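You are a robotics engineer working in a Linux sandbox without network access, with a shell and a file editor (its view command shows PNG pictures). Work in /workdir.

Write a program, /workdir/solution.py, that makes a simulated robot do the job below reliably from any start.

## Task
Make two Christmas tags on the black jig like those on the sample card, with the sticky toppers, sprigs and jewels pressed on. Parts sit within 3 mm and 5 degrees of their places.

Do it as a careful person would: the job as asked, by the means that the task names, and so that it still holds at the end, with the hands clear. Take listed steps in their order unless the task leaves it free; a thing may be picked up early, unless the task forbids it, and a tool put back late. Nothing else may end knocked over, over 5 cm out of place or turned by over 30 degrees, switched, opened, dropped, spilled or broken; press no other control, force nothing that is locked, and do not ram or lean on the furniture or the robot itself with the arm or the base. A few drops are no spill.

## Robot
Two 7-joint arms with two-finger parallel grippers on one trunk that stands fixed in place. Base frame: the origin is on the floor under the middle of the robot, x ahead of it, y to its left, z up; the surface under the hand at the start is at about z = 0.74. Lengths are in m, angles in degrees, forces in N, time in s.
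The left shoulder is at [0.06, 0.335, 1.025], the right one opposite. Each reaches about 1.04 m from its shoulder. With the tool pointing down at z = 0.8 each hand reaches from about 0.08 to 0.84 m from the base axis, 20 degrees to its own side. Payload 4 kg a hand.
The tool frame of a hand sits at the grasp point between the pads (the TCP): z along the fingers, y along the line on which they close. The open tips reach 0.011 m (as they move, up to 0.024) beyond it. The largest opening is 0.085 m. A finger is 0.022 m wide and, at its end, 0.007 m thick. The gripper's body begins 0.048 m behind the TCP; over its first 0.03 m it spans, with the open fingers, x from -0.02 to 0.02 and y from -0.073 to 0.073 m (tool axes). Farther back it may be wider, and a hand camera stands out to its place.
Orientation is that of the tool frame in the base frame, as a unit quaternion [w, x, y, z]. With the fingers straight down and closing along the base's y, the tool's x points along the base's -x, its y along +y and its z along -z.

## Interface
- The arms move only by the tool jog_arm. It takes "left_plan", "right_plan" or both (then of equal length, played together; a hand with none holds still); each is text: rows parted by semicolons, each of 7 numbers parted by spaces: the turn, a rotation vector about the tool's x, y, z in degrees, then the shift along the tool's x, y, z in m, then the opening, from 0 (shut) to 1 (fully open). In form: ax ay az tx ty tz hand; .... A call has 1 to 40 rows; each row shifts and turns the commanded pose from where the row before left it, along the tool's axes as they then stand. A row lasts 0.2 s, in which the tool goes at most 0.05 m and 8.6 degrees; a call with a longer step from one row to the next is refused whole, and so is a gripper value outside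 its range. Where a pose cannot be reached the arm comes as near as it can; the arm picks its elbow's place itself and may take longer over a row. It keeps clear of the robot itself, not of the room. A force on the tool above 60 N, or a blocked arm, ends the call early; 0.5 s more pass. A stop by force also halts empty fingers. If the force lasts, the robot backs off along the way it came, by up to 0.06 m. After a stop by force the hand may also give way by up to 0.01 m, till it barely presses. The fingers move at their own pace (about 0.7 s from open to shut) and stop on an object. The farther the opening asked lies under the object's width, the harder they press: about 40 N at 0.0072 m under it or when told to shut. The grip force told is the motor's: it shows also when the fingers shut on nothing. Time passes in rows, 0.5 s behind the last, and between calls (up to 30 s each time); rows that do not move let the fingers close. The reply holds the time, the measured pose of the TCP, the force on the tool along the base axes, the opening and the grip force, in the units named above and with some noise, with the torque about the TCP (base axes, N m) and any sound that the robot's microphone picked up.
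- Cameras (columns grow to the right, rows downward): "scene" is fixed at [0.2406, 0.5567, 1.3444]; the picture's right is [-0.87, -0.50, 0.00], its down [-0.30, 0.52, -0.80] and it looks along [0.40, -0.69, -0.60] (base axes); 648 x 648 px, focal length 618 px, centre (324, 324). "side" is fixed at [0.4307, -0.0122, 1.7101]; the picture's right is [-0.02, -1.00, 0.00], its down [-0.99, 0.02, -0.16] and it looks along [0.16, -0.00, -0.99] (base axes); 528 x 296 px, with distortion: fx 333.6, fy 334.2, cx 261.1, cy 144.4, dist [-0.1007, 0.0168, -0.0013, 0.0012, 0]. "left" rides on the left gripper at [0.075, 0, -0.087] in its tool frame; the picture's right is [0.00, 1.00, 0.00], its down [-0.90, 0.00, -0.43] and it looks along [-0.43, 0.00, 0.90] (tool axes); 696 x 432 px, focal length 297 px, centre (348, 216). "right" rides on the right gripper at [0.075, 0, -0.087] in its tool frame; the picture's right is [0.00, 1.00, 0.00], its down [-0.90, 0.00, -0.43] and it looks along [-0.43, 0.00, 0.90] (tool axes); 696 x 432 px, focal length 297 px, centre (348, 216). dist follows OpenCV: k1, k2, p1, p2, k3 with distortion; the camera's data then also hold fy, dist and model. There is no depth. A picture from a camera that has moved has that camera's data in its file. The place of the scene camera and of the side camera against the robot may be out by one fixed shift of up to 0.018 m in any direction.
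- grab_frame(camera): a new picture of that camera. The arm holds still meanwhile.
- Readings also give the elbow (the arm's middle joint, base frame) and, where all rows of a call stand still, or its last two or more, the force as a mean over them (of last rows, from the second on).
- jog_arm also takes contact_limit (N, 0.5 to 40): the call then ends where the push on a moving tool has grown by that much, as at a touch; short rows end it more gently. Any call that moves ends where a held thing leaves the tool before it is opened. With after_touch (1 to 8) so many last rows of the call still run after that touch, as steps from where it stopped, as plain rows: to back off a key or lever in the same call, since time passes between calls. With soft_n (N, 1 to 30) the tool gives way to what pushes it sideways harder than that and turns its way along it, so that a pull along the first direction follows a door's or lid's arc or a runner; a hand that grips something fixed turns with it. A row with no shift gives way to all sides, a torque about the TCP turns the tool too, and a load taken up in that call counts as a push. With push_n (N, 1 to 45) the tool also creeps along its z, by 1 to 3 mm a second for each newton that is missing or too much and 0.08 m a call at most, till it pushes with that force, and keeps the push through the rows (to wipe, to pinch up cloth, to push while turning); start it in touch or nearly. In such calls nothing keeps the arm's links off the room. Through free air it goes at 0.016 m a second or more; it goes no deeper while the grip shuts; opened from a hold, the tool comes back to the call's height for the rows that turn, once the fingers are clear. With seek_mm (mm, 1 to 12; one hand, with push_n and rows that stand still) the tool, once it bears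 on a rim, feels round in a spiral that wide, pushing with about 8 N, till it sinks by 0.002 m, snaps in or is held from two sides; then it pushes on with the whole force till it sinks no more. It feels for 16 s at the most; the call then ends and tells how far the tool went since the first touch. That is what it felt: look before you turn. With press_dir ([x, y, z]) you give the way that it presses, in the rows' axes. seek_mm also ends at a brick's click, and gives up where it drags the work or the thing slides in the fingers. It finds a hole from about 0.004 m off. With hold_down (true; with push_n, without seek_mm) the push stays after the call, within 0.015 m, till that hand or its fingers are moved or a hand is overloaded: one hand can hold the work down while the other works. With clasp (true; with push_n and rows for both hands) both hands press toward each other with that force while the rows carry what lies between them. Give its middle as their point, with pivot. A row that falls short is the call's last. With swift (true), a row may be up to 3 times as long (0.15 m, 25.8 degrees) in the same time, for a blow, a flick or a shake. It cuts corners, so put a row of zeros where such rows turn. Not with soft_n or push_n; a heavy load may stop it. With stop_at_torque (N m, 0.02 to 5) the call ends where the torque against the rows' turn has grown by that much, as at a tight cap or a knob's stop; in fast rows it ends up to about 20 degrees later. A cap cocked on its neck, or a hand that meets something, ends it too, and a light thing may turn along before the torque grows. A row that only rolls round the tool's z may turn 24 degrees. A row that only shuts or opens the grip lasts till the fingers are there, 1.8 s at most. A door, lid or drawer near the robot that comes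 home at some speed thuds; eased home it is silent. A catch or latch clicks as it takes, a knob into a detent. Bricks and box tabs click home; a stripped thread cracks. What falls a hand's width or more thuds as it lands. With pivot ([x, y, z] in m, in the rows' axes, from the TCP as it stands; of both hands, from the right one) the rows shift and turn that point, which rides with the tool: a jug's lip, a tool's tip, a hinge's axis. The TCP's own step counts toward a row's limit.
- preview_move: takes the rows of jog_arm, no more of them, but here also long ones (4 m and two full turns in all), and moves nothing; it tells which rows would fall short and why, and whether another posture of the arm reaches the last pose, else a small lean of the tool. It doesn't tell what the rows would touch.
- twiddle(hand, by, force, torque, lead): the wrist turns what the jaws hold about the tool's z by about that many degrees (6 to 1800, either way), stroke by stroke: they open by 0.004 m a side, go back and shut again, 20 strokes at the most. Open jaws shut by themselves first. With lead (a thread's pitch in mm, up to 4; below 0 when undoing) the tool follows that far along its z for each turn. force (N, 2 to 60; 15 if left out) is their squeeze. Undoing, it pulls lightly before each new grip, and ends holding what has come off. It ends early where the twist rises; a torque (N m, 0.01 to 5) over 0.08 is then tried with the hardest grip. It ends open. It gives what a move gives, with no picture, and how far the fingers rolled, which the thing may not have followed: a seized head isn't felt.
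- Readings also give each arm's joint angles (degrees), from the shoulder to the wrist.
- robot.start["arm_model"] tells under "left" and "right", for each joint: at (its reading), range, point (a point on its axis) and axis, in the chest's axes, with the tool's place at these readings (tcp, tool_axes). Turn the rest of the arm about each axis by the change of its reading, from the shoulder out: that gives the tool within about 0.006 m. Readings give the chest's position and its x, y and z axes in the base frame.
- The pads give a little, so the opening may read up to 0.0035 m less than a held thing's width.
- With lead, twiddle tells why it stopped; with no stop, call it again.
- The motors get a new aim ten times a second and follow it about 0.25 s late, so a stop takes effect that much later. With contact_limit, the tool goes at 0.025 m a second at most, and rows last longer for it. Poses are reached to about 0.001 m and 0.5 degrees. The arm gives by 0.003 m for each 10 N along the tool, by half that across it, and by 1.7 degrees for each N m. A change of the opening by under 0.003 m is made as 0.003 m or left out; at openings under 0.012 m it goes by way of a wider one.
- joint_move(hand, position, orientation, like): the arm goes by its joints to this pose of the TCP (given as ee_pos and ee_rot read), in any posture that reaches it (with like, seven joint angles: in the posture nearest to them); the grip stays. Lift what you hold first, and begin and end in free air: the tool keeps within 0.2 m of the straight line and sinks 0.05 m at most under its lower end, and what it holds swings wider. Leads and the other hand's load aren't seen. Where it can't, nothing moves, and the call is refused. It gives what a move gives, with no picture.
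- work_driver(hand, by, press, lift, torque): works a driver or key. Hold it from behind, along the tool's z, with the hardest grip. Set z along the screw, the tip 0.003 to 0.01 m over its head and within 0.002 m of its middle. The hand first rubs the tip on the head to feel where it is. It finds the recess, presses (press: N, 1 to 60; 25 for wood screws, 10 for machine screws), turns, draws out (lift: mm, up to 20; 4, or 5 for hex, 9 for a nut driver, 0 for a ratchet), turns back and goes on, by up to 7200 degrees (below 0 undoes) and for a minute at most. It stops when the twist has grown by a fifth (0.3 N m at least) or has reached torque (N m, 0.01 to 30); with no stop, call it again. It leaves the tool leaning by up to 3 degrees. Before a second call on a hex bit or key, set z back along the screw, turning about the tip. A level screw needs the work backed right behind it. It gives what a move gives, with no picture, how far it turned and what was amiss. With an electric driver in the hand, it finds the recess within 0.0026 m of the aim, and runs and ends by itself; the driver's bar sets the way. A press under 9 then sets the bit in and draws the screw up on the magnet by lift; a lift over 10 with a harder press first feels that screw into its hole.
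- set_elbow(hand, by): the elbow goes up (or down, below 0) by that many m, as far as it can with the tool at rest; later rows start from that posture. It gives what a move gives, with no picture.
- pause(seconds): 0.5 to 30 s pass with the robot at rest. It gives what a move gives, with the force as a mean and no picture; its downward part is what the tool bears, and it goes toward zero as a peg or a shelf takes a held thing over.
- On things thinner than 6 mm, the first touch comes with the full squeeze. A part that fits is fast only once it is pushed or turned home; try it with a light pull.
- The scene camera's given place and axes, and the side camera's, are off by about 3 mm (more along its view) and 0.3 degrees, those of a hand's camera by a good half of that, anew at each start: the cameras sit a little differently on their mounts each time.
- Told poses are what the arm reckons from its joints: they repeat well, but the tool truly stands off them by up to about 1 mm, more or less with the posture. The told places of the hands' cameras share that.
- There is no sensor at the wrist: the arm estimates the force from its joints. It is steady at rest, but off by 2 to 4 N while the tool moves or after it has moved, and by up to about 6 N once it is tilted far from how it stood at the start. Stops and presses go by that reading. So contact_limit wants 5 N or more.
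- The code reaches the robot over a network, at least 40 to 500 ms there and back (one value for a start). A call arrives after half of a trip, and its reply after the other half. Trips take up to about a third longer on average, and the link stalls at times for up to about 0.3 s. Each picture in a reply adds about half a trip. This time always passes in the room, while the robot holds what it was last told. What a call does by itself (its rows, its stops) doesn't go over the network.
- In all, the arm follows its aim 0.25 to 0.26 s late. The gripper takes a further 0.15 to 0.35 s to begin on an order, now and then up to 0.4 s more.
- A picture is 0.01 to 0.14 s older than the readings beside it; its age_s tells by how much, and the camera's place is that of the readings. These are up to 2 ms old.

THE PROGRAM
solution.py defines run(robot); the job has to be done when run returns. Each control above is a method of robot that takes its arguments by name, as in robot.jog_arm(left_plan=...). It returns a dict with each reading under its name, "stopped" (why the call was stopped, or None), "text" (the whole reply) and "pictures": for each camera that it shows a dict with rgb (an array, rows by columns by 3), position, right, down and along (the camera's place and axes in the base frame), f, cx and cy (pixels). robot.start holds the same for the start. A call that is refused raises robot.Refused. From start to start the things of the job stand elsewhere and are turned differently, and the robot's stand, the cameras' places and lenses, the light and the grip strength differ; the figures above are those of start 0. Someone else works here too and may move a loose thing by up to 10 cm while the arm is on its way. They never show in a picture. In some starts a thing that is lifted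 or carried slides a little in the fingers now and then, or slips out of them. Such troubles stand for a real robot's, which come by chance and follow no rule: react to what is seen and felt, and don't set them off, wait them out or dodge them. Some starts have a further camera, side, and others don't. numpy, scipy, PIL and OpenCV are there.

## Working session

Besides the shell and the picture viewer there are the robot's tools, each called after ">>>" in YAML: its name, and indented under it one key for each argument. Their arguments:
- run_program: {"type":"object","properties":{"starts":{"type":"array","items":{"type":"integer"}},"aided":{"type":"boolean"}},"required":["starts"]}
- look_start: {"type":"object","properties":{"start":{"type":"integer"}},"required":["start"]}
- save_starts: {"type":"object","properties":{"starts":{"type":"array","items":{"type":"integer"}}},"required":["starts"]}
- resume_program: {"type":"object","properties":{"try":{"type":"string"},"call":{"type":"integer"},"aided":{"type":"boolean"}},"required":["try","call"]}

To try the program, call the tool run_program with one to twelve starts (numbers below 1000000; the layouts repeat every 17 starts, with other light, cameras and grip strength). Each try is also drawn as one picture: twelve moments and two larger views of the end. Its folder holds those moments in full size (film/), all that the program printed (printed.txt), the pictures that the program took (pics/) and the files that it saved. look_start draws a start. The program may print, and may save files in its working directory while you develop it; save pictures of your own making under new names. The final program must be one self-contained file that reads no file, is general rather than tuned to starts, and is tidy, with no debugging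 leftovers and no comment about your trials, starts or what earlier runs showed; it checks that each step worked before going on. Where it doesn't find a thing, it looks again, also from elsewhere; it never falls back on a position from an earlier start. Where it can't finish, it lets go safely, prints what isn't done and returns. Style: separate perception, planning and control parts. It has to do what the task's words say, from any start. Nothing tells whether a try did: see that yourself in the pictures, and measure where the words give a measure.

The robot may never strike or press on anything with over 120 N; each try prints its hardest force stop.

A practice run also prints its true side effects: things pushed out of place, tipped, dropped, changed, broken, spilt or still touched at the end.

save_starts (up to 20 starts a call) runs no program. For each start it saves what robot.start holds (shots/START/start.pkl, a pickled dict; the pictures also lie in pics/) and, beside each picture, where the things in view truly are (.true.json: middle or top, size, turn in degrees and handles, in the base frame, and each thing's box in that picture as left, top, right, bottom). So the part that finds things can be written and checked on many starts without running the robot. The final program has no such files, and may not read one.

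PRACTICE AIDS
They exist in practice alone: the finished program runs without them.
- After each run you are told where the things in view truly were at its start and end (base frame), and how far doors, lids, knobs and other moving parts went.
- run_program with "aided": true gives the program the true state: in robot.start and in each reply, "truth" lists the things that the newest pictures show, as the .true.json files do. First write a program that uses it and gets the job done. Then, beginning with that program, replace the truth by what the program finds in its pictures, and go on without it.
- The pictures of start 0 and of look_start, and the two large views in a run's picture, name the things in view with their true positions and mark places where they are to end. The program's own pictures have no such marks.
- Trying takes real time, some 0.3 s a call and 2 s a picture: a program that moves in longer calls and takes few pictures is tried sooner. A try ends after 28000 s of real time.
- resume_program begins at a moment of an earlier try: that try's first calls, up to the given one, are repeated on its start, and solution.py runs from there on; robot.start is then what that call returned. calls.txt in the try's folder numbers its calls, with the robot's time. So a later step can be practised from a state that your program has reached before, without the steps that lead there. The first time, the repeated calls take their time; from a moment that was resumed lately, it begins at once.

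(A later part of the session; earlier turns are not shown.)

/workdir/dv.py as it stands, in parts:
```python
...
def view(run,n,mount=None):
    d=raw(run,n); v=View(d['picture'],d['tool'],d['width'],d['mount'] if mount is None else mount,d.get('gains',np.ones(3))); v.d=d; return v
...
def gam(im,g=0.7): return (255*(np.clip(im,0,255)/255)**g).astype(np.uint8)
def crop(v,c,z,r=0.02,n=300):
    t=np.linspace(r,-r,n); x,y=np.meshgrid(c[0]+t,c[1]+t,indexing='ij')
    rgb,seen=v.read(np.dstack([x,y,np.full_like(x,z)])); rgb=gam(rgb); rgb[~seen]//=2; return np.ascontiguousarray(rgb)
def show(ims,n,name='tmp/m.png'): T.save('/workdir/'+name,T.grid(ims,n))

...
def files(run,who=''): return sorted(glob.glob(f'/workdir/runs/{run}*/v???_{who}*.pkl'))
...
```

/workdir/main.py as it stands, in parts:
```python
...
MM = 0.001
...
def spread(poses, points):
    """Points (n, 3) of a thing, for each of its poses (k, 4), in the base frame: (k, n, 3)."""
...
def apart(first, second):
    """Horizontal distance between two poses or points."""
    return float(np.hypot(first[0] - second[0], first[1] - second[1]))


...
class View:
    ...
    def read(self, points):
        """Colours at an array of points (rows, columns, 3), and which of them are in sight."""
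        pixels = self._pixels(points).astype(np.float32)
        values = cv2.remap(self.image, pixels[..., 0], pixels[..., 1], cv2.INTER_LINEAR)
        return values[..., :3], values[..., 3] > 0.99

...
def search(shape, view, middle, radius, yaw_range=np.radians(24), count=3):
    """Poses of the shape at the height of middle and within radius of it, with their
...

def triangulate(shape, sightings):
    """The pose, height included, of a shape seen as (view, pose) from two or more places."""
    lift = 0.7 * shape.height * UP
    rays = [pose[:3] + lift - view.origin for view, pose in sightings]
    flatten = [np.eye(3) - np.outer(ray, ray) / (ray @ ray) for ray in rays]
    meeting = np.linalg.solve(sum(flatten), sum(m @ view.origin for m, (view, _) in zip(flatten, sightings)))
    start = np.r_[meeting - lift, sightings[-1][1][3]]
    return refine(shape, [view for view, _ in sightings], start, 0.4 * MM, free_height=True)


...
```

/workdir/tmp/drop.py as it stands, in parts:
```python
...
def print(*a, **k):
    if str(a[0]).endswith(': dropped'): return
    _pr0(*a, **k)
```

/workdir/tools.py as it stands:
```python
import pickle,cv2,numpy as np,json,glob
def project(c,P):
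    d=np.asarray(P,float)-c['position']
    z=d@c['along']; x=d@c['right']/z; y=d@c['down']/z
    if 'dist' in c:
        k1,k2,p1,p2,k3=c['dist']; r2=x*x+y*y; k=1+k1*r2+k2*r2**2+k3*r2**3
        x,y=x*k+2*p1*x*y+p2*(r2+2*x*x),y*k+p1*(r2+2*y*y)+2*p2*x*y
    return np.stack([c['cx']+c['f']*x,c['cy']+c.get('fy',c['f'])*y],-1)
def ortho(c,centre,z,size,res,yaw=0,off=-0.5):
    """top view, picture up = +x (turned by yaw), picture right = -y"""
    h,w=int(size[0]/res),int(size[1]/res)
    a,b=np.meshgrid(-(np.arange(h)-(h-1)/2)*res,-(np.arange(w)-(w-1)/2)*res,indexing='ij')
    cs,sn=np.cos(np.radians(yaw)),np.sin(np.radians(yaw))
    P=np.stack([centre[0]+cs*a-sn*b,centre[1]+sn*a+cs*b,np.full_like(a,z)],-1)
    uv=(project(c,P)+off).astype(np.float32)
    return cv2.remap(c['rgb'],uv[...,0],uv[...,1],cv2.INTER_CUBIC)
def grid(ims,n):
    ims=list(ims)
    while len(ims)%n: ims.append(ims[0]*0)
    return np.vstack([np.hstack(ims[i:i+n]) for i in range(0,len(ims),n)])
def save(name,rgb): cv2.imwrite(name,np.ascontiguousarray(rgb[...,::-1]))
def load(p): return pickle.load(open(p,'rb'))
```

>>> run_program:
  starts: [27,28,29,30]
  aided: true

```text
start 27: the program ran to its end; ended at 3656 s after 1769 calls; force stops 0; side effects: album red was pushed out of place; picture: runs/065_start27/film.png
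truly, at the start (base frame, m): thick rainbow tag middle [0.739, 0.29, 0.763], turned -90.0 degrees; white joy topper middle [0.589, 0.258, 0.765], turned -90.0 degrees; fir sprig middle [0.774, 0.218, 0.765], turned -90.0 degrees; berry sprig middle [0.719, 0.217, 0.765], turned -90.0 degrees; silver jewel middle [0.664, 0.217, 0.765], turned -90.0 degrees; thick burgundy tag middle [0.713, -0.172, 0.763], turned -99.0 degrees; gold joy topper middle [0.57, -0.117, 0.765], turned -99.0 degrees; gold jewel middle [0.759, -0.105, 0.765], turned -99.0 degrees; gold jewel middle [0.705, -0.097, 0.765], turned -99.0 degrees; gold jewel middle [0.65, -0.088, 0.765], turned -99.0 degrees; red album page middle [0.559, 0.43, 0.757], turned -90.0 degrees; gold album cover middle [0.645, 0.43, 0.757], turned -90.0 degrees; page rest middle [0.645, 0.43, 0.748], turned -90.0 degrees; type holder middle [0.605, -0.43, 0.748], turned -90.0 degrees; rainbow trimmings board middle [0.674, 0.257, 0.751], turned -90.0 degrees; blue album page middle [0.731, 0.43, 0.757], turned -90.0 degrees
truly, at the end (base frame, m): thick rainbow tag middle [0.401, 0.151, 0.741], turned -90.0 degrees; white joy topper middle [0.59, 0.225, 0.756], turned -85.0 degrees; fir sprig middle [0.432, 0.154, 0.745], turned -82.0 degrees; berry sprig middle [0.64, 0.179, 0.751], turned -128.0 degrees; silver jewel middle [0.37, 0.133, 0.745], turned -67.0 degrees; thick burgundy tag middle [0.629, -0.035, 0.753], turned -81.0 degrees; gold joy topper middle [0.559, -0.079, 0.756], turned -76.0 degrees; gold jewel middle [0.371, -0.169, 0.746], turned -91.0 degrees; gold jewel middle [0.433, 0.074, 0.743], turned -165.0 degrees; letter r block middle [0.545, -0.305, 0.752], turned -88.0 degrees; letter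 s block middle [0.545, -0.24, 0.752], turned -85.0 degrees; type holder middle [0.605, -0.43, 0.748], turned -90.0 degrees; red wedge middle [0.625, -0.305, 0.75], turned -90.0 degrees; gold album cover middle [0.646, 0.43, 0.757], turned -90.0 degrees; page rest middle [0.646, 0.43, 0.748], turned -90.0 degrees; red album page middle [0.417, -0.151, 0.741], turned 0.0 degrees
the rainbow tag: the fingers met something on the way down
berry sprig on the rainbow tag: the fingers met something on the way down
berry sprig on the rainbow tag: the fingers met something on the way down
berry sprig on the rainbow tag: the fingers met something on the way down
berry sprig on the rainbow tag: the fingers met something on the way down
DROP fir sprig 6/12 d 51 z 740 tilt 0
DROP white topper 2/9 d 73 z 754 tilt 0
white topper on the rainbow tag: the fingers met something on the way down
white topper on the rainbow tag: the fingers met something on the way down
white topper on the rainbow tag: the fingers met something on the way down
white topper on the rainbow tag: the fingers met something on the way down
white topper on the rainbow tag: the fingers met something on the way down
white topper on the rainbow tag: the fingers met something on the way down
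DROP gold jewel 0/10 d 42 z 754 tilt 180
gold jewel on the burgundy tag: its tag is not on the pins
gold jewel on the burgundy tag: the fingers met something on the way down
DROP gold jewel 4/16 d 50 z 738 tilt 160
gold jewel on the burgundy tag: the fingers met something on the way down
gold jewel on the burgundy tag: it lay face down
gold jewel on the burgundy tag: the fingers met something on the way down
gold jewel on the burgundy tag: the fingers met something on the way down
gold jewel on the burgundy tag: the fingers met something on the way down
gold jewel on the burgundy tag: the fingers met something on the way down
gold jewel on the burgundy tag: it was not found within reach
gold jewel on the burgundy tag: the fingers met something on the way down
gold jewel on the burgundy tag: the fingers met something on the way down
gold jewel on the burgundy tag: the fingers met something on the way down
gold jewel on the burgundy tag: the fingers met something on the way down
DROP silver jewel 6/11 d 55 z 758 tilt 0
fir sprig CLING followed v455 0.88 TRUE 605 122 z762 yaw 9 tilt 3
fir sprig on the rainbow tag: it clung to the fingers
gold jewel CLING followed v474 -0.12 TRUE 545 13 z759 yaw -2 tilt 4
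Not done: gold topper on the burgundy tag, gold jewel on the burgundy tag, gold jewel on the burgundy tag, berry sprig on the rainbow tag, white topper on the rainbow tag
END t 3568.1 cpu 739 call 1736
FINAL thick rainbow tag z [0.756, 0.758] fir sp 0.4/-0, silver 0.2
BONDS tilt 4 gold j LOST
FINAL thick rainbow tag z [0.756, 0.758] fir sp 0.4/-0, silver 0.2
BONDS tilt 80 fir sp ok, silver ok

start 28: the program ran to its end; ended at 2726 s after 805 calls; force stops 0; side effects: none; picture: runs/065_start28/film.png
truly, at the start (base frame, m): thick rainbow tag middle [0.561, 0.198, 0.763], turned -81.0 degrees; white joy topper middle [0.418, 0.142, 0.765], turned -81.0 degrees; fir sprig middle [0.607, 0.133, 0.765], turned -81.0 degrees; berry sprig middle [0.552, 0.123, 0.765], turned -81.0 degrees; silver jewel middle [0.498, 0.114, 0.765], turned -81.0 degrees; thick burgundy tag middle [0.659, -0.264, 0.763], turned -88.0 degrees; gold joy topper middle [0.508, -0.237, 0.765], turned -88.0 degrees; gold jewel middle [0.691, -0.19, 0.765], turned -88.0 degrees; gold jewel middle [0.636, -0.192, 0.765], turned -88.0 degrees; gold jewel middle [0.581, -0.194, 0.765], turned -88.0 degrees; rainbow trimmings board middle [0.502, 0.155, 0.751], turned -81.0 degrees; red album page middle [0.509, 0.33, 0.757], turned -90.0 degrees; gold album cover middle [0.595, 0.33, 0.757], turned -90.0 degrees; page rest middle [0.595, 0.33, 0.748], turned -90.0 degrees; burgundy trimmings board middle [0.593, -0.234, 0.751], turned -88.0 degrees; letter s block middle [0.495, -0.34, 0.752], turned -85.0 degrees
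truly, at the end (base frame, m): thick rainbow tag middle [0.524, 0.037, 0.776], turned -90.0 degrees; white joy topper middle [0.52, 0.04, 0.777], turned -88.0 degrees; fir sprig middle [0.595, 0.095, 0.751], turned -83.0 degrees; berry sprig middle [0.524, 0.077, 0.747], turned -112.0 degrees; silver jewel middle [0.492, 0.059, 0.751], turned -83.0 degrees; thick burgundy tag middle [0.631, -0.225, 0.759], turned -88.0 degrees; gold joy topper middle [0.508, -0.237, 0.765], turned -88.0 degrees; gold jewel middle [0.692, -0.189, 0.765], turned -88.0 degrees; gold jewel middle [0.637, -0.191, 0.765], turned -88.0 degrees; gold jewel middle [0.582, -0.194, 0.765], turned -88.0 degrees; letter r block middle [0.495, -0.405, 0.752], turned -88.0 degrees; red album page middle [0.509, 0.33, 0.757], turned -90.0 degrees; letter s block middle [0.495, -0.34, 0.752], turned -85.0 degrees; red wedge middle [0.575, -0.405, 0.75], turned -90.0 degrees; letter x block middle [0.575, -0.34, 0.752], turned -93.0 degrees; gold album cover middle [0.595, 0.33, 0.757], turned -90.0 degrees
DROP burgundy tag 4/15 d 74 z 754 tilt 9
burgundy tag: the fingers met something on the way down
burgundy tag: the fingers did not close on it
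burgundy tag: the fingers did not close on it
burgundy tag: the fingers met something on the way down
burgundy tag: the fingers met something on the way down
burgundy tag: the fingers met something on the way down
DROP rainbow tag 5/13 d 61 z 765 tilt 4
DROP berry sprig 3/8 d 63 z 740 tilt 18
berry sprig on the rainbow tag: it was not found within reach
berry sprig on the rainbow tag: it was not found within reach
DROP fir sprig 2/9 d 47 z 740 tilt 32
fir sprig on the rainbow tag: it was not found within reach
fir sprig on the rainbow tag: it was not found within reach
DROP white topper 3/11 d 64 z 754 tilt 0
DROP silver jewel 3/8 d 52 z 748 tilt 0
silver jewel on the rainbow tag: the fingers met something on the way down
silver jewel on the rainbow tag: the fingers met something on the way down
silver jewel on the rainbow tag: the fingers met something on the way down
silver jewel on the rainbow tag: its tag is not on the pins
rainbow tag: it was not found within reach
rainbow tag: the fingers met something on the way down
rainbow tag: it was not found within reach
Not done: burgundy tag, gold topper on the burgundy tag, gold jewel on the burgundy tag, gold jewel on the burgundy tag, gold jewel on the burgundy tag, rainbow tag, berry sprig on the rainbow tag, fir sprig on the rainbow tag, white topper on the rainbow tag, silver jewel on the rainbow tag
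END t 2725.8 cpu 1575 call 805

start 29: the program ran to its end; ended at 2489 s after 1225 calls; force stops 0; side effects: none; picture: runs/065_start29/film.png
truly, at the start (base frame, m): thick rainbow tag middle [0.621, 0.181, 0.763], turned -89.0 degrees; white joy topper middle [0.471, 0.146, 0.765], turned -89.0 degrees; fir sprig middle [0.657, 0.11, 0.765], turned -89.0 degrees; berry sprig middle [0.602, 0.108, 0.765], turned -89.0 degrees; silver jewel middle [0.547, 0.107, 0.765], turned -89.0 degrees; thick burgundy tag middle [0.641, -0.265, 0.763], turned -95.0 degrees; gold joy topper middle [0.495, -0.219, 0.765], turned -95.0 degrees; gold jewel middle [0.683, -0.195, 0.765], turned -95.0 degrees; gold jewel middle [0.628, -0.191, 0.765], turned -95.0 degrees; gold jewel middle [0.573, -0.186, 0.765], turned -95.0 degrees; rainbow trimmings board middle [0.556, 0.147, 0.751], turned -89.0 degrees; letter s block middle [0.495, -0.34, 0.752], turned -85.0 degrees; burgundy trimmings board middle [0.58, -0.227, 0.751], turned -95.0 degrees; letter x block middle [0.575, -0.34, 0.752], turned -93.0 degrees; red album page middle [0.509, 0.33, 0.757], turned -90.0 degrees; letter r block middle [0.495, -0.405, 0.752], turned -88.0 degrees
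truly, at the end (base frame, m): thick rainbow tag middle [0.401, 0.151, 0.75], turned -90.0 degrees; white joy topper middle [0.396, 0.15, 0.753], turned -90.0 degrees; fir sprig middle [0.43, 0.154, 0.759], turned -83.0 degrees; berry sprig middle [0.36, 0.16, 0.747], turned -91.0 degrees; silver jewel middle [0.519, 0.071, 0.743], turned 71.0 degrees; thick burgundy tag middle [0.4, -0.152, 0.741], turned -90.0 degrees; gold joy topper middle [0.514, -0.129, 0.747], turned -89.0 degrees; gold jewel middle [0.608, -0.124, 0.743], turned -97.0 degrees; gold jewel middle [0.359, -0.146, 0.745], turned -89.0 degrees; gold jewel middle [0.543, -0.146, 0.745], turned -122.0 degrees; letter r block middle [0.495, -0.405, 0.752], turned -88.0 degrees; letter s block middle [0.495, -0.34, 0.752], turned -85.0 degrees; red album page middle [0.509, 0.33, 0.757], turned -90.0 degrees; red wedge middle [0.575, -0.405, 0.75], turned -90.0 degrees; letter x block middle [0.575, -0.34, 0.752], turned -93.0 degrees; gold album cover middle [0.595, 0.33, 0.757], turned -90.0 degrees
DROP burgundy tag 0/15 d 38 z 762 tilt 0
DROP rainbow tag 1/13 d 56 z 762 tilt 0
DROP gold topper 4/10 d 41 z 740 tilt 12
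gold topper on the burgundy tag: the fingers met something on the way down
gold topper on the burgundy tag: the fingers met something on the way down
gold topper on the burgundy tag: the fingers met something on the way down
gold topper on the burgundy tag: the fingers met something on the way down
gold topper on the burgundy tag: the fingers met something on the way down
gold topper on the burgundy tag: the fingers met something on the way down
DROP berry sprig 2/10 d 53 z 754 tilt 0
DROP fir sprig 1/9 d 56 z 754 tilt 0
DROP white topper 2/9 d 73 z 753 tilt 9
white topper on the rainbow tag: the fingers did not close on it
white topper on the rainbow tag: the fingers did not close on it
white topper on the rainbow tag: the fingers met something on the way down
white topper on the rainbow tag: the fingers did not close on it
white topper on the rainbow tag: the fingers did not close on it
DROP gold jewel 3/10 d 66 z 736 tilt 128
DROP gold jewel 4/12 d 32 z 740 tilt 0
gold jewel on the burgundy tag: it was not found within reach
gold jewel on the burgundy tag: it was not found within reach
gold jewel on the burgundy tag: it was not found within reach
gold jewel on the burgundy tag: it was not found within reach
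gold jewel on the burgundy tag: it was not found within reach
DROP silver jewel 6/16 d 33 z 740 tilt 180
silver jewel on the rainbow tag: the fingers met something on the way down
silver jewel on the rainbow tag: the fingers met something on the way down
silver jewel on the rainbow tag: the fingers met something on the way down
silver jewel on the rainbow tag: the fingers met something on the way down
silver jewel on the rainbow tag: the fingers met something on the way down
silver jewel on the rainbow tag: the fingers met something on the way down
fir sprig CLING followed v340 1.25 TRUE 556 22 z758 yaw 8 tilt 0
fir sprig on the rainbow tag: it clung to the fingers
Not done: gold topper on the burgundy tag, gold jewel on the burgundy tag, gold jewel on the burgundy tag, silver jewel on the rainbow tag
END t 2414.7 cpu 833 call 1192
FINAL thick burgundy tag z [0.756, 0.758] gold j 0.9
BONDS tilt 80 gold j ok
FINAL thick rainbow tag z [0.756, 0.758] white  1.0/0, fir sp 0.4/-1, berry 0.7/-1
BONDS tilt 80 berry  ok, fir sp ok, white  ok

start 30: the program ran to its end; ended at 3290 s after 1378 calls; force stops 0; side effects: none; picture: runs/065_start30/film.png
truly, at the start (base frame, m): thick rainbow tag middle [0.748, 0.144, 0.763], turned -92.0 degrees; white joy topper middle [0.597, 0.115, 0.765], turned -92.0 degrees; fir sprig middle [0.781, 0.071, 0.765], turned -92.0 degrees; berry sprig middle [0.726, 0.072, 0.765], turned -92.0 degrees; silver jewel middle [0.671, 0.073, 0.765], turned -92.0 degrees; thick burgundy tag middle [0.707, -0.312, 0.763], turned -92.0 degrees; gold joy topper middle [0.558, -0.274, 0.765], turned -92.0 degrees; gold jewel middle [0.744, -0.241, 0.765], turned -92.0 degrees; gold jewel middle [0.689, -0.239, 0.765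], turned -92.0 degrees; gold jewel middle [0.634, -0.237, 0.765], turned -92.0 degrees; red album page middle [0.659, 0.28, 0.757], turned -90.0 degrees; burgundy trimmings board middle [0.643, -0.277, 0.751], turned -92.0 degrees; rainbow trimmings board middle [0.682, 0.113, 0.751], turned -92.0 degrees; letter s block middle [0.645, -0.39, 0.752], turned -85.0 degrees; gold album cover middle [0.745, 0.28, 0.757], turned -90.0 degrees; page rest middle [0.745, 0.28, 0.748], turned -90.0 degrees
truly, at the end (base frame, m): thick rainbow tag middle [0.4, 0.152, 0.741], turned -90.0 degrees; white joy topper middle [0.656, 0.024, 0.748], turned -77.0 degrees; fir sprig middle [0.75, 0.027, 0.742], turned -83.0 degrees; berry sprig middle [0.357, 0.161, 0.744], turned -91.0 degrees; thick burgundy tag middle [0.4, -0.145, 0.741], turned -90.0 degrees; gold joy topper middle [0.573, -0.256, 0.762], turned -91.0 degrees; gold jewel middle [0.694, -0.192, 0.743], turned -102.0 degrees; gold jewel middle [0.666, -0.184, 0.743], turned -89.0 degrees; gold jewel middle [0.359, -0.139, 0.745], turned -89.0 degrees; letter s block middle [0.645, -0.39, 0.752], turned -85.0 degrees; letter r block middle [0.645, -0.455, 0.752], turned -88.0 degrees; burgundy trimmings board middle [0.643, -0.278, 0.751], turned -92.0 degrees; red album page middle [0.66, 0.28, 0.757], turned -90.0 degrees; letter x block middle [0.725, -0.39, 0.752], turned -93.0 degrees; red wedge middle [0.725, -0.455, 0.75], turned -90.0 degrees; gold album cover middle [0.746, 0.28, 0.757], turned -90.0 degrees
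e rainbow tag: the fingers met something on the way down
fir sprig on the rainbow tag: the fingers met something on the way down
fir sprig on the rainbow tag: the fingers met something on the way down
fir sprig on the rainbow tag: the fingers met something on the way down
DROP white topper 6/11 d 62 z 739 tilt 16
white topper on the rainbow tag: the fingers met something on the way down
white topper on the rainbow tag: the fingers met something on the way down
white topper on the rainbow tag: the fingers met something on the way down
white topper on the rainbow tag: the fingers met something on the way down
white topper on the rainbow tag: the fingers met something on the way down
white topper on the rainbow tag: the fingers met something on the way down
DROP gold jewel 3/9 d 59 z 740 tilt 0
DROP gold jewel 4/10 d 37 z 740 tilt 0
gold jewel on the burgundy tag: the fingers met something on the way down
gold jewel on the burgundy tag: the fingers met something on the way down
gold jewel on the burgundy tag: the fingers met something on the way down
gold jewel on the burgundy tag: the fingers met something on the way down
gold jewel on the burgundy tag: the fingers met something on the way down
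gold jewel on the burgundy tag: the fingers met something on the way down
gold jewel on the burgundy tag: it was not found within reach
gold jewel on the burgundy tag: the fingers met something on the way down
gold jewel on the burgundy tag: the fingers met something on the way down
gold jewel on the burgundy tag: the fingers met something on the way down
gold jewel on the burgundy tag: the fingers met something on the way down
DROP silver jewel 2/9 d 55 z 745 tilt 16
silver jewel on the rainbow tag: it was not found within reach
silver jewel on the rainbow tag: it was not found within reach
berry sprig CLING followed v392 1.00 TRUE 631 -23 z762 yaw -1 tilt 3
berry sprig on the rainbow tag: it clung to the fingers
berry sprig CLING followed v400 0.88 TRUE 631 -23 z762 yaw -1 tilt 3
berry sprig on the rainbow tag: it clung to the fingers
Not done: gold topper on the burgundy tag, gold jewel on the burgundy tag, gold jewel on the burgundy tag, fir sprig on the rainbow tag, white topper on the rainbow tag, silver jewel on the rainbow tag
END t 3216.2 cpu 1519 call 1346
FINAL thick burgundy tag z [0.756, 0.758] gold j 0.1
BONDS tilt 80 gold j ok
BONDS test broke off: it slipped from the fingers
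FINAL thick rainbow tag z [0.756, 0.758] berry 2.3/-1
BONDS tilt 80 berry  ok
```

```bash
cd /workdir && head -60 runs/065_start27/dev.txt | cut -c1-200; echo; grep -l "slipped" runs/0[3-6]*/dev.txt
```

```text
jig (577.1 76.2 740.0 -0.0)
sample card (738.6 75.4 740.0 0.3)
      touch (to 760.0) (577.0 33.0 779.8 0.2) [-0.4, -1.4, 4.6]
      touch (to 773.9) (577.6 32.6 779.7 0.2) [0.4, -0.5, 3.5]
      track v3 jig rel (-0.3 -1.4 0.0 0.1) abs (576.8 74.8 740.0 0.1) q 0.80 
      track v4 jig rel (-3.5 -0.6 0.0 0.1) abs (573.7 75.6 740.0 0.1) q 0.85 
calib right h -0.3 mount [1.  0.1 2.1] gains [0.96 0.98 1.06] jig (575.3 75.2 740.0 -0.0) t 69.8
sample v7 gold t(-4.1 0.3 -1.3) gold j(-28.6 -17.2 0.0) gold j(-40.5 6.2 0.0) gold j(31.6 14.2 0.0)
      touch (to 760.0) (574.6 117.4 780.2 -0.1) [0.1, 0.4, 1.4]
      touch (to 774.5) (574.5 117.0 780.1 -0.1) [0.2, -0.1, 1.7]
      track v8 jig rel (2.9 0.1 0.0 0.2) abs (578.2 75.3 740.0 0.2) q 0.83 
      track v9 jig rel (-3.6 -2.4 0.0 0.2) abs (571.6 72.9 740.0 0.2) q 0.85 
calib left h 0.1 mount [ 2.7 -1.4  2.2] gains [0.95 0.98 1.07] jig (574.8 74.1 740.0 0.0) t 111.9
sample v12 berry (-41.0 8.3 -0.1) fir sp(30.8 3.3 8.0) white (-4.3 -0.0 -0.1) silver(-31.1 -18.1 0.0)
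== burgundy tag LAY 0 (574.9 31.1 756.0 0.0) t 124.5 cpu 13 call 43
      tri (713.4 -172.0 761.4 -8.7) q ['0.87', '0.94']
   approach v15 (713.9 -171.5 762.0 -8.8) -> (712.9 -172.0 762.0 -8.7) grip (0.0 0.0 13.4 0.0) pitch 0 spin 0 off 0.0 gap 3.5 TRUE 713 -172 z762 yaw -9 tilt 0
   grasp True call 59 want 58.0 got 57.8 force 18.4 at (712.6 -172.2 775.6 -8.7)
   seized clear -5.8 pitch 0
DROP burgundy tag 7/15 d 32 z 748 tilt 7
   lies [0.624, -0.042, 0.753] hand (606.1 -16.0 793.7 -1.9)
== burgundy tag LAY 1 (574.9 31.1 756.0 0.0) t 169.2 cpu 19 call 65
      track v16 burgundy tag rel (3.5 -3.0 0.0 0.4) abs (578.4 28.1 756.0 0.4) q 0.00 freez -2.7 TRUE 624 -42 z748 yaw -3 tilt 7
      track v17 burgundy tag rel (1.0 -2.3 0.0 0.0) abs (575.9 28.8 756.0 0.0) q 0.00 freez 1.0 TRUE 624 -42 z748 yaw -3 tilt 7
      track v18 burgundy tag rel (3.5 -0.7 0.0 0.0) abs (578.3 30.5 756.0 0.1) q 0.00 freez 0.0 TRUE 624 -42 z748 yaw -3 tilt 7
      track v19 burgundy tag rel (3.7 -2.9 0.0 0.2) abs (578.6 28.3 756.0 0.2) q 0.00 freez -1.7 TRUE 624 -42 z748 yaw -3 tilt 7
   inspect False call 73
      tri (624.7 -42.5 750.1 -2.8) q ['0.65', '0.77']
   approach v22 (624.9 -42.1 751.0 -2.8) -> (624.7 -42.5 750.1 -2.8) grip (0.0 0.0 19.4 0.0) pitch 0 spin 0 off 0.0 gap 3.5 TRUE 624 -42 z748 yaw -3 tilt 7
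      touch (to 763.5) (624.4 -42.1 771.3 -2.7) [0.2, -0.3, 2.8]
burgundy tag: the fingers met something on the way down
== burgundy tag LAY 2 (574.9 31.1 756.0 0.0) t 217.0 cpu 31 call 86
      track v23 burgundy tag rel (3.3 -3.2 0.0 0.4) abs (578.2 27.9 756.0 0.5) q 0.00 freez -2.7 TRUE 624 -42 z748 yaw -3 tilt 7
      track v24 burgundy tag rel (1.1 -2.5 0.0 -0.1) abs (576.0 28.6 756.0 -0.1) q 0.00 freez 0.1 TRUE 624 -42 z748 yaw -3 tilt 7
      track v25 burgundy tag rel (3.3 -2.9 0.0 0.0) abs (578.1 28.3 756.0 0.1) q 0.00 freez 4.2 TRUE 624 -42 z748 yaw -3 tilt 7
      track v26 burgundy tag rel (3.0 -3.0 0.0 0.2) abs (577.9 28.2 756.0 0.2) q 0.00 freez -3.1 TRUE 624 -42 z748 yaw -3 tilt 7
   inspect False call 94
      tri (625.2 -41.7 750.6 -1.9) q ['0.69', '0.69']
   approach v29 (624.5 -42.1 751.0 -3.1) -> (625.2 -41.7 750.6 -1.9) grip (-24.0 0.0 19.4 0.0) pitch 0 spin 0 off 0.0 gap 3.5 TRUE 624 -42 z748 yaw -3 tilt 7
      touch (to 764.0) (600.4 -40.2 771.4 -2.4) [0.0, 1.7, 2.1]
burgundy tag: the fingers met something on the way down
== burgundy tag LAY 3 (574.9 31.1 756.0 0.0) t 264.1 cpu 42 call 106
      track v30 burgundy tag rel (3.5 -3.0 0.0 0.2) abs (578.3 28.1 756.0 0.2) q 0.00 freez -2.4 TRUE 624 -42 z748 yaw -3 tilt 7
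      track v31 burgundy tag rel (1.0 -2.3 0.0 0.0) abs (575.9 28.8 756.0 0.1) q 0.00 freez 0.1 TRUE 624 -42 z748 yaw -3 tilt 7
      track v32 burgundy tag rel (-2.0 -0.6 0.0 0.1) abs (572.8 30.5 756.0 0.1) q 0.00 freez -0.1 TRUE 624 -42 z748 yaw -3 tilt 7
      track v33 burgundy tag rel (4.4 -2.7 0.0 0.3) abs (579.2 28.4 756.0 0.3) q 0.00 freez -2.2 TRUE 624 -42 z748 yaw -3 tilt 7
   inspect False call 114
      tri (624.5 -42.4 749.9 -3.1) q ['0.64', '0.80']
   approach v36 (624.7 -42.3 751.0 -3.4) -> (624.5 -42.4 749.9 -3.1) grip (12.0 0.0 19.4 0.0) pitch 0 spin 0 off 0.0 gap 1.8 TRUE 624 -42 z748 yaw -3 tilt 7
      touch (to 763.3) (637.1 -43.3 772.1 -2.7) [0.1, 0.5, 3.3]
burgundy tag: the fingers met something on the way down
== burgundy tag LAY 4 (574.9 31.1 756.0 0.0) t 310.8 cpu 53 call 126
      track v37 burgundy tag rel (3.3 -3.0 0.0 0.4) abs (578.1 28.1 756.0 0.4) q 0.00 freez -2.6 TRUE 624 -42 z748 yaw -3 tilt 7
      track v38 burgundy tag rel (0.7 -2.3 0.0 -0.1) abs (575.6 28.8 756.0 -0.1) q 0.00 freez 0.0 TRUE 624 -42 z748 yaw -3 tilt 7
      track v39 burgundy tag rel (3.4 -3.0 0.0 -0.1) abs (578.2 28.1 756.0 -0.1) q 0.00 freez 0.0 TRUE 624 -42 z748 yaw -3 tilt 7
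      track v40 burgundy tag rel (4.3 -2.8 0.0 0.2) abs (579.2 28.3 756.0 0.2) q 0.00 freez -2.4 TRUE 624 -42 z748 yaw -3 tilt 7
   inspect False call 134
      tri (625.1 -42.5 750.0 -2.9) q ['0.64', '0.75']
   approach v43 (624.5 -42.0 751.0 -3.6) -> (625.1 -42.5 750.0 -2.9) grip (-12.0 0.0 19.4 0.0) pitch 0 spin 0 off 0.0 gap 1.8 TRUE 624 -42 z748 yaw -3 tilt 7
      touch (to 763.4) (613.4 -41.8 772.2 -3.0) [-1.1, 1.6, 6.9]

runs/041_start13/dev.txt
runs/054_start17/dev.txt
runs/065_start30/dev.txt
```

```bash
cd /workdir && for f in $(grep -l "left the tool" runs/0*/log.txt); do echo $f; grep -B2 "left the tool" $f | cut -c1-170 | head -12; done 2>/dev/null | head -120
```

```text
runs/008_start0/log.txt
382 747.1 left 2 {} [0.6105, 0.0123, 0.7898] F [-1.2, 0.0, 0.1] w 0.0189 0.1 j [27.4, 58.4, -5.7, 59.6, 5.3, 62.2, 13.0] 
383 748.3 left 2 {} [0.6108, 0.0113, 0.79] F [-0.6, -0.6, -0.1] w 0.0189 0.0 j [27.4, 58.6, -5.8, 59.3, 5.5, 62.3, 13.4] 
384 750.3 left 1 {} [0.6115, 0.0111, 0.7926] F [-1.2, -2.0, -0.7] w 0.0065 0.1 j [27.4, 58.4, -5.8, 59.2, 5.5, 62.5, 13.4] stopped in row 1 (left hand): the held thing le
--
396 778.6 left 2 {} [0.6063, 0.0092, 0.789] F [-0.4, -0.7, -0.2] w 0.0184 0.0 j [23.9, 59.2, -15.1, 59.9, 14.5, 62.6, 53.1] 
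397 779.8 left 2 {} [0.6066, 0.0105, 0.7888] F [-0.8, -1.7, -0.3] w 0.0184 0.0 j [23.8, 59.1, -14.9, 60.0, 14.4, 62.5, 52.7] 
398 781.8 left 1 {} [0.6074, 0.0098, 0.7924] F [-2.1, -0.7, -0.5] w 0.0067 0.1 j [23.8, 58.9, -15.0, 59.9, 14.3, 62.7, 52.7] stopped in row 1 (left hand): the held thing 
runs/009_start2/log.txt
111 231.6 right 2 {} [0.578, -0.1128, 0.799] F [1.9, -0.2, 0.8] w 0.0653 0.1 j [5.0, 53.5, -33.5, 79.2, 31.7, 56.5, 140.9] 
112 233.7 right 6 {'contact_limit': 6.0} [0.5784, -0.1126, 0.7784] F [0.5, 0.9, 2.8] w 0.0653 0.0 j [5.3, 55.3, -32.6, 79.8, 32.7, 54.3, 140.3] 
113 235.2 right 1 {} [0.5782, -0.1126, 0.7783] F [1.3, -0.3, 1.2] w 0.0533 0.1 j [5.3, 55.3, -32.7, 79.8, 32.6, 54.2, 140.3] stopped in row 1 (right hand): the held thing
--
302 637.4 left 5 {'contact_limit': 6.0} [0.5789, 0.0698, 0.7873] F [-0.2, -1.2, -0.1] w 0.0192 0.0 j [10.2, 56.8, -33.3, 74.1, 32.5, 58.8, 122.5] 
303 638.9 left 1 {} [0.579, 0.0698, 0.7878] F [-0.2, -1.2, -0.2] w 0.0115 19.1 j [10.1, 56.7, -33.3, 74.2, 32.5, 58.7, 122.5] 
304 642.5 left 18 {} [0.5458, -0.0393, 0.8033] F [0.6, 0.5, -0.2] w 0.0065 0.1 j [33.3, 54.5, -8.3, 66.1, 7.9, 60.2, 23.1] stopped in row 15 (left hand): the held thing l
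runs/022_start3/log.txt
219 368.4 right 1 G [0.1, 0.5, 0.1] [0.8217, -0.1172, 0.7897] F [-0.9, 0.2, 0.9] w 0.0184 0.0 
220 369.5 right 1 - [0.0, 0.0, 0.0] [0.8219, -0.1162, 0.7918] F [-2.3, 1.3, 3.3] w 0.0105 19.1 
221 370.5 right 22 - [136.2, -106.5, -44.2] [0.8126, -0.1139, 0.8036] F [-0.5, -0.2, -0.5] w 0.0007 0.0 stopped in row 2 (right hand): the held thing left the tool; the c
runs/026_start1/log.txt
109 301.1 right 1 [] [-0.0, 1.5, 0.0] [0.6251, -0.015, 0.7851] F [-0.2, -0.9, -0.7] w 0.0115 17.5  []
110 301.9 right 1 [] [-0.0, 1.5, 0.0] [0.6242, -0.0139, 0.7853] F [-0.9, -1.4, -1.4] w 0.0115 17.7  []
111 303.5 right 2 [] [-0.8, -3.1, 0.0] [0.6257, -0.0167, 0.7875] F [-0.2, -1.0, 0.5] w 0.0084 0.1 stopped in row 2 (right hand): the held thing left the tool; the command
runs/034_start3/log.txt
115 754.6 left 2 [] [-0.3, 0.9, 2.7] [0.5872, 0.0739, 0.786] F [-1.5, 0.4, 7.5] w 0.019 0.4  []
116 755.6 left 2 [] [-0.1, 1.2, 2.4] [0.5866, 0.0736, 0.7857] F [-1.2, 1.0, 12.2] w 0.019 1.5  []
117 757.2 left 1 [] [0.0, 0.0, 0.0] [0.5856, 0.0734, 0.787] F [-1.8, 0.4, -1.2] w 0.0099 0.0 stopped in row 1 (left hand): the held thing left the tool; the commanded pos
runs/038_start3/log.txt
206 906.5 right 1 [] [0.0, 0.0, 0.0] [0.6577, -0.0016, 0.7931] F [0.4, -0.4, -0.2] w 0.0 13.7  []
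207 907.6 right 3 [] [0.7, -0.5, 2.0] [0.6569, -0.0021, 0.7914] F [-0.6, 0.5, -0.9] w 0.0 14.9  []
208 909.3 right 17 [] [3.1, 0.1, -1.7] [0.657, -0.0017, 0.7889] F [-0.9, 0.0, 0.1] w 0.0 19.2 stopped in row 5 (right hand): the held thing left the tool; the commanded p
runs/041_start13/log.txt
142 243.3 left 1 G [0.3, -0.6, 0.1] [0.7263, 0.0708, 0.7871] F [0.2, 0.1, 1.1] w 0.0222 0.1 
143 244.7 left 1 - [0.0, 0.0, 0.0] [0.7264, 0.0707, 0.7872] F [0.4, 0.5, 0.9] w 0.0152 18.4 
144 246.1 left 10 - [97.3, 92.4, -3.1] [0.6929, 0.0367, 0.8035] F [-0.2, 0.9, -0.3] w 0.0105 0.0 stopped in row 4 (left hand): the held thing left the tool; the commanded
--
352 569.5 left 7 - [-1.3, 0.6, 6.6] [0.6443, -0.0498, 0.7872] F [0.7, -0.3, 7.2] w 0.0043 4.1 
353 570.8 left 3 - [-0.4, 0.2, 1.4] [0.6443, -0.0498, 0.7872] F [0.5, -0.1, 8.0] w 0.0043 4.7 
355 572.9 left 9 - [1.6, -0.8, -11.0] [0.645, -0.0502, 0.7906] F [-1.2, 0.3, 1.1] w 0.0094 0.0 stopped in row 8 (left hand): the held thing left the tool; the commanded p
runs/041_start5/log.txt
143 268.0 left 9 G [0.0, 0.0, 8.9] [0.4843, 0.0751, 0.7829] F [-0.2, 0.2, 1.4] w 0.0151 17.1 stopped in row 9 (left hand): the force on the tool changed by as much as was
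145 270.6 left 1 - [0.0, 0.0, 0.0] [0.4843, 0.0752, 0.7829] F [-0.2, 0.2, 1.1] w 0.0151 7.2 
146 271.8 left 4 - [-0.4, 0.0, -42.5] [0.4835, 0.0757, 0.8152] F [0.1, 0.3, -0.9] w 0.0132 0.0 stopped in row 3 (left hand): the held thing left the tool; the commanded p
runs/045_start5/log.txt
48 788.1 right 2 [] [-0.7, -0.0, -0.7] [0.4837, -0.0111, 0.7843] F [1.4, 2.6, -0.5] w 0.0173 0.1  []
49 789.2 right 1 [] [0.0, 0.0, 0.0] [0.4837, -0.0111, 0.7852] F [1.3, 2.2, 0.7] w 0.0111 15.1  []
50 791.2 right 3 [] [0.0, 0.0, -4.0] [0.4834, -0.0112, 0.7886] F [0.5, 0.9, 0.3] w 0.0043 0.1 stopped in row 3 (right hand): the held thing left the tool; the commanded p
--
204 988.8 right 3 [] [-0.2, 0.3, 7.1] [0.483, -0.0122, 0.7841] F [-0.4, 1.2, -0.9] w 0.0173 0.1  []
205 990.4 right 1 [] [0.0, 0.0, 0.0] [0.4834, -0.0117, 0.7859] F [-0.2, 2.5, 1.5] w 0.0105 15.8  []
206 991.6 right 3 [] [0.0, 0.0, -4.0] [0.4836, -0.012, 0.788] F [-0.1, 2.0, 0.1] w 0.0008 0.2 stopped in row 3 (right hand): the held thing left the tool; the commanded p
--
311 1130.5 right 1 [] [0.0, 0.0, 0.0] [0.553, -0.0026, 0.7868] F [-5.0, -4.6, 16.0] w 0.0035 8.0  []
312 1131.8 right 3 [] [0.0, 0.0, -4.0] [0.5529, -0.0026, 0.7872] F [-2.8, -3.2, 11.1] w 0.0032 7.6  []
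313 1133.6 right 2 [] [-0.1, 0.0, -3.6] [0.5535, -0.0007, 0.7885] F [-0.6, 1.5, 0.1] w 0.0076 0.1 stopped in row 2 (right hand): the held thing left the tool; the command
--
runs/046_start5/log.txt
209 992.8 right 3 [] [0.0, -0.1, 7.8] [0.3391, -0.0379, 0.7677] F [0.3, 0.9, -2.5] w 0.0173 0.0  []
210 994.4 right 1 [] [0.0, 0.0, 0.0] [0.3393, -0.0379, 0.7686] F [0.1, 1.2, -0.7] w 0.0111 15.0  []
211 995.8 right 3 [] [0.0, 0.0, -4.0] [0.3402, -0.0378, 0.7716] F [0.2, 0.8, -1.8] w 0.0065 0.1 stopped in row 3 (right hand): the held thing left the tool; the commanded
--
490 1359.7 right 2 [] [-0.1, -0.1, 3.0] [0.3396, -0.0429, 0.7739] F [-1.2, 0.1, 0.1] w 0.0081 0.0  []
491 1363.2 right 14 [] [1.2, -1.9, 9.8] [0.3396, -0.0429, 0.7699] F [0.7, 0.2, 12.2] w 0.0092 17.5  []
492 1365.1 right 6 [] [-1.2, 1.9, -8.0] [0.3393, -0.0425, 0.7726] F [0.7, 0.5, -0.8] w 0.0081 0.1 stopped in row 5 (right hand): the held thing left the tool; the command
--
556 1447.6 right 1 [] [0.0, 0.0, 0.0] [0.4018, -0.0311, 0.7701] F [-6.9, -3.9, 23.7] w 0.0108 8.8  []
557 1449.0 right 3 [] [0.0, 0.0, -4.0] [0.4022, -0.0302, 0.7692] F [-3.7, -0.7, 14.8] w 0.0105 18.6  []
558 1451.0 right 3 [] [0.2, -1.0, -4.9] [0.4025, -0.0308, 0.7724] F [-2.8, 1.5, 0.8] w 0.0081 0.1 stopped in row 3 (right hand): the held thing left the tool; the command
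--
runs/048_start5/log.txt
10 728.3 right 7 [] [1.4, -0.2, 7.5] [0.485, -0.0119, 0.7879] F [0.2, -0.9, 8.1] w 0.0043 5.9  []
11 729.5 right 2 [] [0.2, -0.0, 0.8] [0.485, -0.0119, 0.7876] F [-0.3, -0.5, 10.4] w 0.0041 5.9  []
12 731.3 right 10 [] [-1.6, 0.2, -10.8] [0.4848, -0.0117, 0.7885] F [0.1, -0.3, -1.1] w 0.0065 0.0 stopped in row 7 (right hand): the held thing left the tool; the comman
--
20 741.5 right 7 [] [1.4, -0.1, 6.8] [0.5547, -0.0044, 0.7877] F [-0.5, -0.4, 5.9] w 0.0035 4.8  []
21 742.6 right 2 [] [0.2, -0.0, 0.8] [0.5547, -0.0043, 0.7877] F [-1.1, -1.1, 7.6] w 0.0035 5.1  []
22 744.3 right 10 [] [-1.6, 0.1, -10.8] [0.5549, -0.0045, 0.7883] F [0.4, 0.3, -1.1] w 0.0 0.7 stopped in row 6 (right hand): the held thing left the tool; the commanded 
--
41 768.7 right 7 [] [1.4, -0.2, 7.2] [0.4852, -0.012, 0.7852] F [-0.4, 1.9, 3.0] w 0.0108 1.0  []
42 770.3 right 2 [] [0.2, -0.0, 0.8] [0.4852, -0.012, 0.7853] F [-0.6, 0.5, 6.5] w 0.0105 14.4  []
43 771.9 right 10 [] [-1.6, 0.2, -10.8] [0.4854, -0.0118, 0.7864] F [-1.2, 1.7, -1.6] w 0.01 0.2 stopped in row 5 (right hand): the held thing left the tool; the commande
--
runs/054_start17/log.txt
268 441.9 right 6 G [0.0, 0.0, 10.3] [0.6841, -0.1883, 0.7875] F [-1.7, -1.0, 0.4] w 0.0192 0.1 
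269 443.3 right 1 - [0.0, 0.0, 0.0] [0.6842, -0.1882, 0.7875] F [-1.4, -1.0, -0.4] w 0.0115 16.4 
270 445.3 right 12 - [113.5, 129.7, -6.9] [0.5867, -0.1177, 0.8023] F [0.6, 0.3, 0.7] w 0.0078 0.0 stopped in row 8 (right hand): the held thing left the tool; the comman
runs/065_start30/log.txt
1354 3238.4 right 12 - [46.7, 0.0, -44.5] [0.55, -0.2002, 0.9507] F [0.3, 0.7, -0.6] w 0.058 16.4 
1355 3241.8 right 12 - [150.0, 50.0, 150.0] [0.4003, -0.1508, 0.8015] F [-0.1, 1.1, -0.6] w 0.058 20.9 
1356 3247.0 right 26 G [0.0, 0.0, 51.7] [0.4014, -0.1497, 0.7622] F [-0.6, -0.1, 0.1] w 0.0516 0.4 stopped in row 23 (right hand): the held thing left the tool; the comma
```

```bash
cd /workdir && cat > tmp/b8.py <<'E'
from dv import *
import re,sys
ims=[]; cases=[]
for run in sorted(glob.glob('runs/065_*')):
    L=open(run+'/dev.txt').read().split('\n'); name=run[5:]
    for i,l in enumerate(L):
        if l.startswith('DROP'):
            m=re.search(r'lies \[(.*?)\]',L[i+1])
            if not m: print(name,l,'unseen'); continue
            c=np.array([float(x) for x in m[1].split(',')])
            nxt=next(x for x in L[i:] if x.startswith('==')); call=int(nxt.split()[-1])
            f=next(f for f in files(name,'sightings') if pickle.load(open(f,'rb'))['call']>call)
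            v=view(None,f); im=crop(v,c,c[2],.06,200)
            cv2.putText(im,'%s %s'%(name[-2:],' '.join(l.split()[-4:])),(2,12),0,.42,(255,0,0)); cv2.putText(im,'%d'%len(ims),(2,190),0,.5,(255,0,0)); cv2.circle(im,(100,100),2,(0,255,0)); ims.append(im)
            cases.append((name,l,c,f,call))
pickle.dump(cases,open('tmp/drops.pkl','wb'))
show(ims,7)
E
./py tmp/b8.py
```

```text
(no output)
```

View /workdir/tmp/m.png

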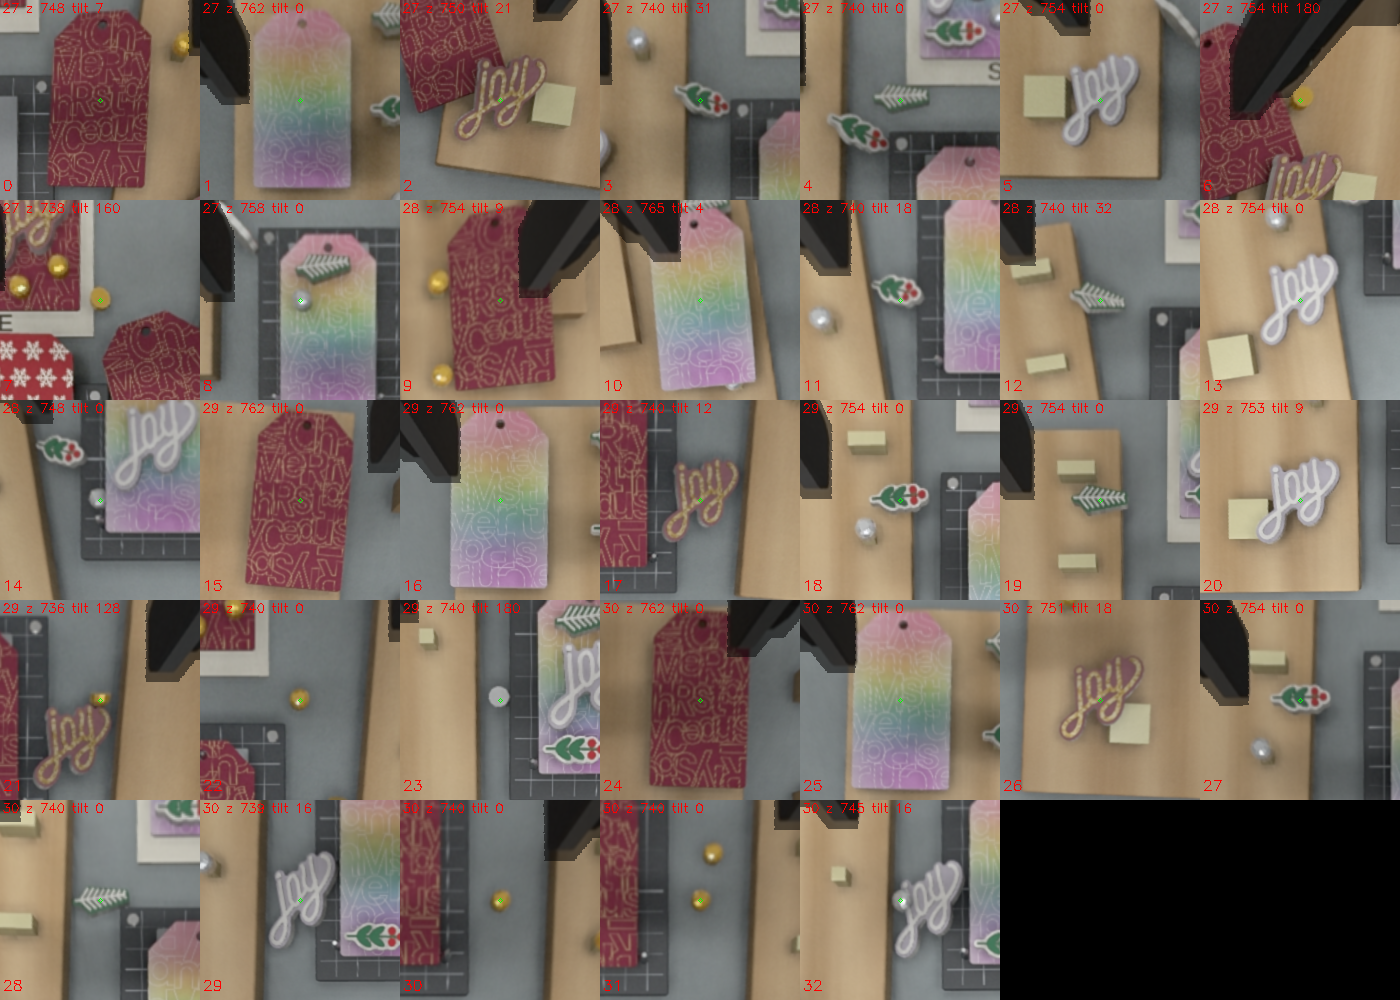

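```bash
cd /workdir && cat > tmp/b9.py <<'E'
from dv import *
ims=[]
for run in ('054_start20','054_start22'):
  for key in ('rainbow trim','burgundy trim'):
    best=None
    for f in files(run,'sightings'):
        d=pickle.load(open(f,'rb'))
        b=[t for t in d['truth'] if key in t['name']]
        if b and apart(b[0]['centre'],d['tool'][0])<.09: best=(f,b[0],d)
    f,b,d=best; print(f,b)
    v=view(None,f); bp=np.r_[b['centre'][:2],.754,np.radians(b['yaw']+90)]
    for z in (.754,.762):
        x,y=np.meshgrid(np.arange(150,-150,-.4)*MM,np.arange(85,-85,-.4)*MM,indexing='xy')
        pts=spread(np.r_[bp[:2],z,bp[3]],np.c_[x.ravel(),y.ravel(),0*x.ravel()])[0].reshape(*x.shape,3)
        rgb,seen=v.read(pts); im=np.ascontiguousarray(gam(rgb))
        for k in range(-140,141,20): cv2.putText(im,str(k),(int((150-k)/.4)-8,12),0,.35,(255,0,0)); im[14:20,int((150-k)/.4)]=(255,0,0)
        for k in range(-80,81,20): cv2.putText(im,str(k),(0,int((85-k)/.4)+4),0,.35,(255,0,0)); im[int((85-k)/.4),22:28]=(255,0,0)
        if run=='054_start20': ims.append(im)
show(ims,2)
E
./py tmp/b9.py
```

```text
/workdir/runs/054_start20/v067_sightings.pkl {'name': 'rainbow trimmings board', 'centre': [0.664, 0.217, 0.751], 'size': [0.13, 0.26, 0.022], 'yaw': -86.0, 'tilt': 0, 'foot_top_z': [0.74, 0.762]}
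/workdir/runs/054_start20/v061_sightings.pkl {'name': 'burgundy trimmings board', 'centre': [0.726, -0.165, 0.751], 'size': [0.13, 0.26, 0.022], 'yaw': -85.0, 'tilt': 0, 'foot_top_z': [0.74, 0.762]}
/workdir/runs/054_start22/v067_sightings.pkl {'name': 'rainbow trimmings board', 'centre': [0.529, 0.201, 0.751], 'size': [0.13, 0.26, 0.022], 'yaw': -84.0, 'tilt': 0, 'foot_top_z': [0.74, 0.762]}
/workdir/runs/054_start22/v061_sightings.pkl {'name': 'burgundy trimmings board', 'centre': [0.546, -0.175, 0.751], 'size': [0.13, 0.26, 0.022], 'yaw': -85.0, 'tilt': 0, 'foot_top_z': [0.74, 0.762]}
```

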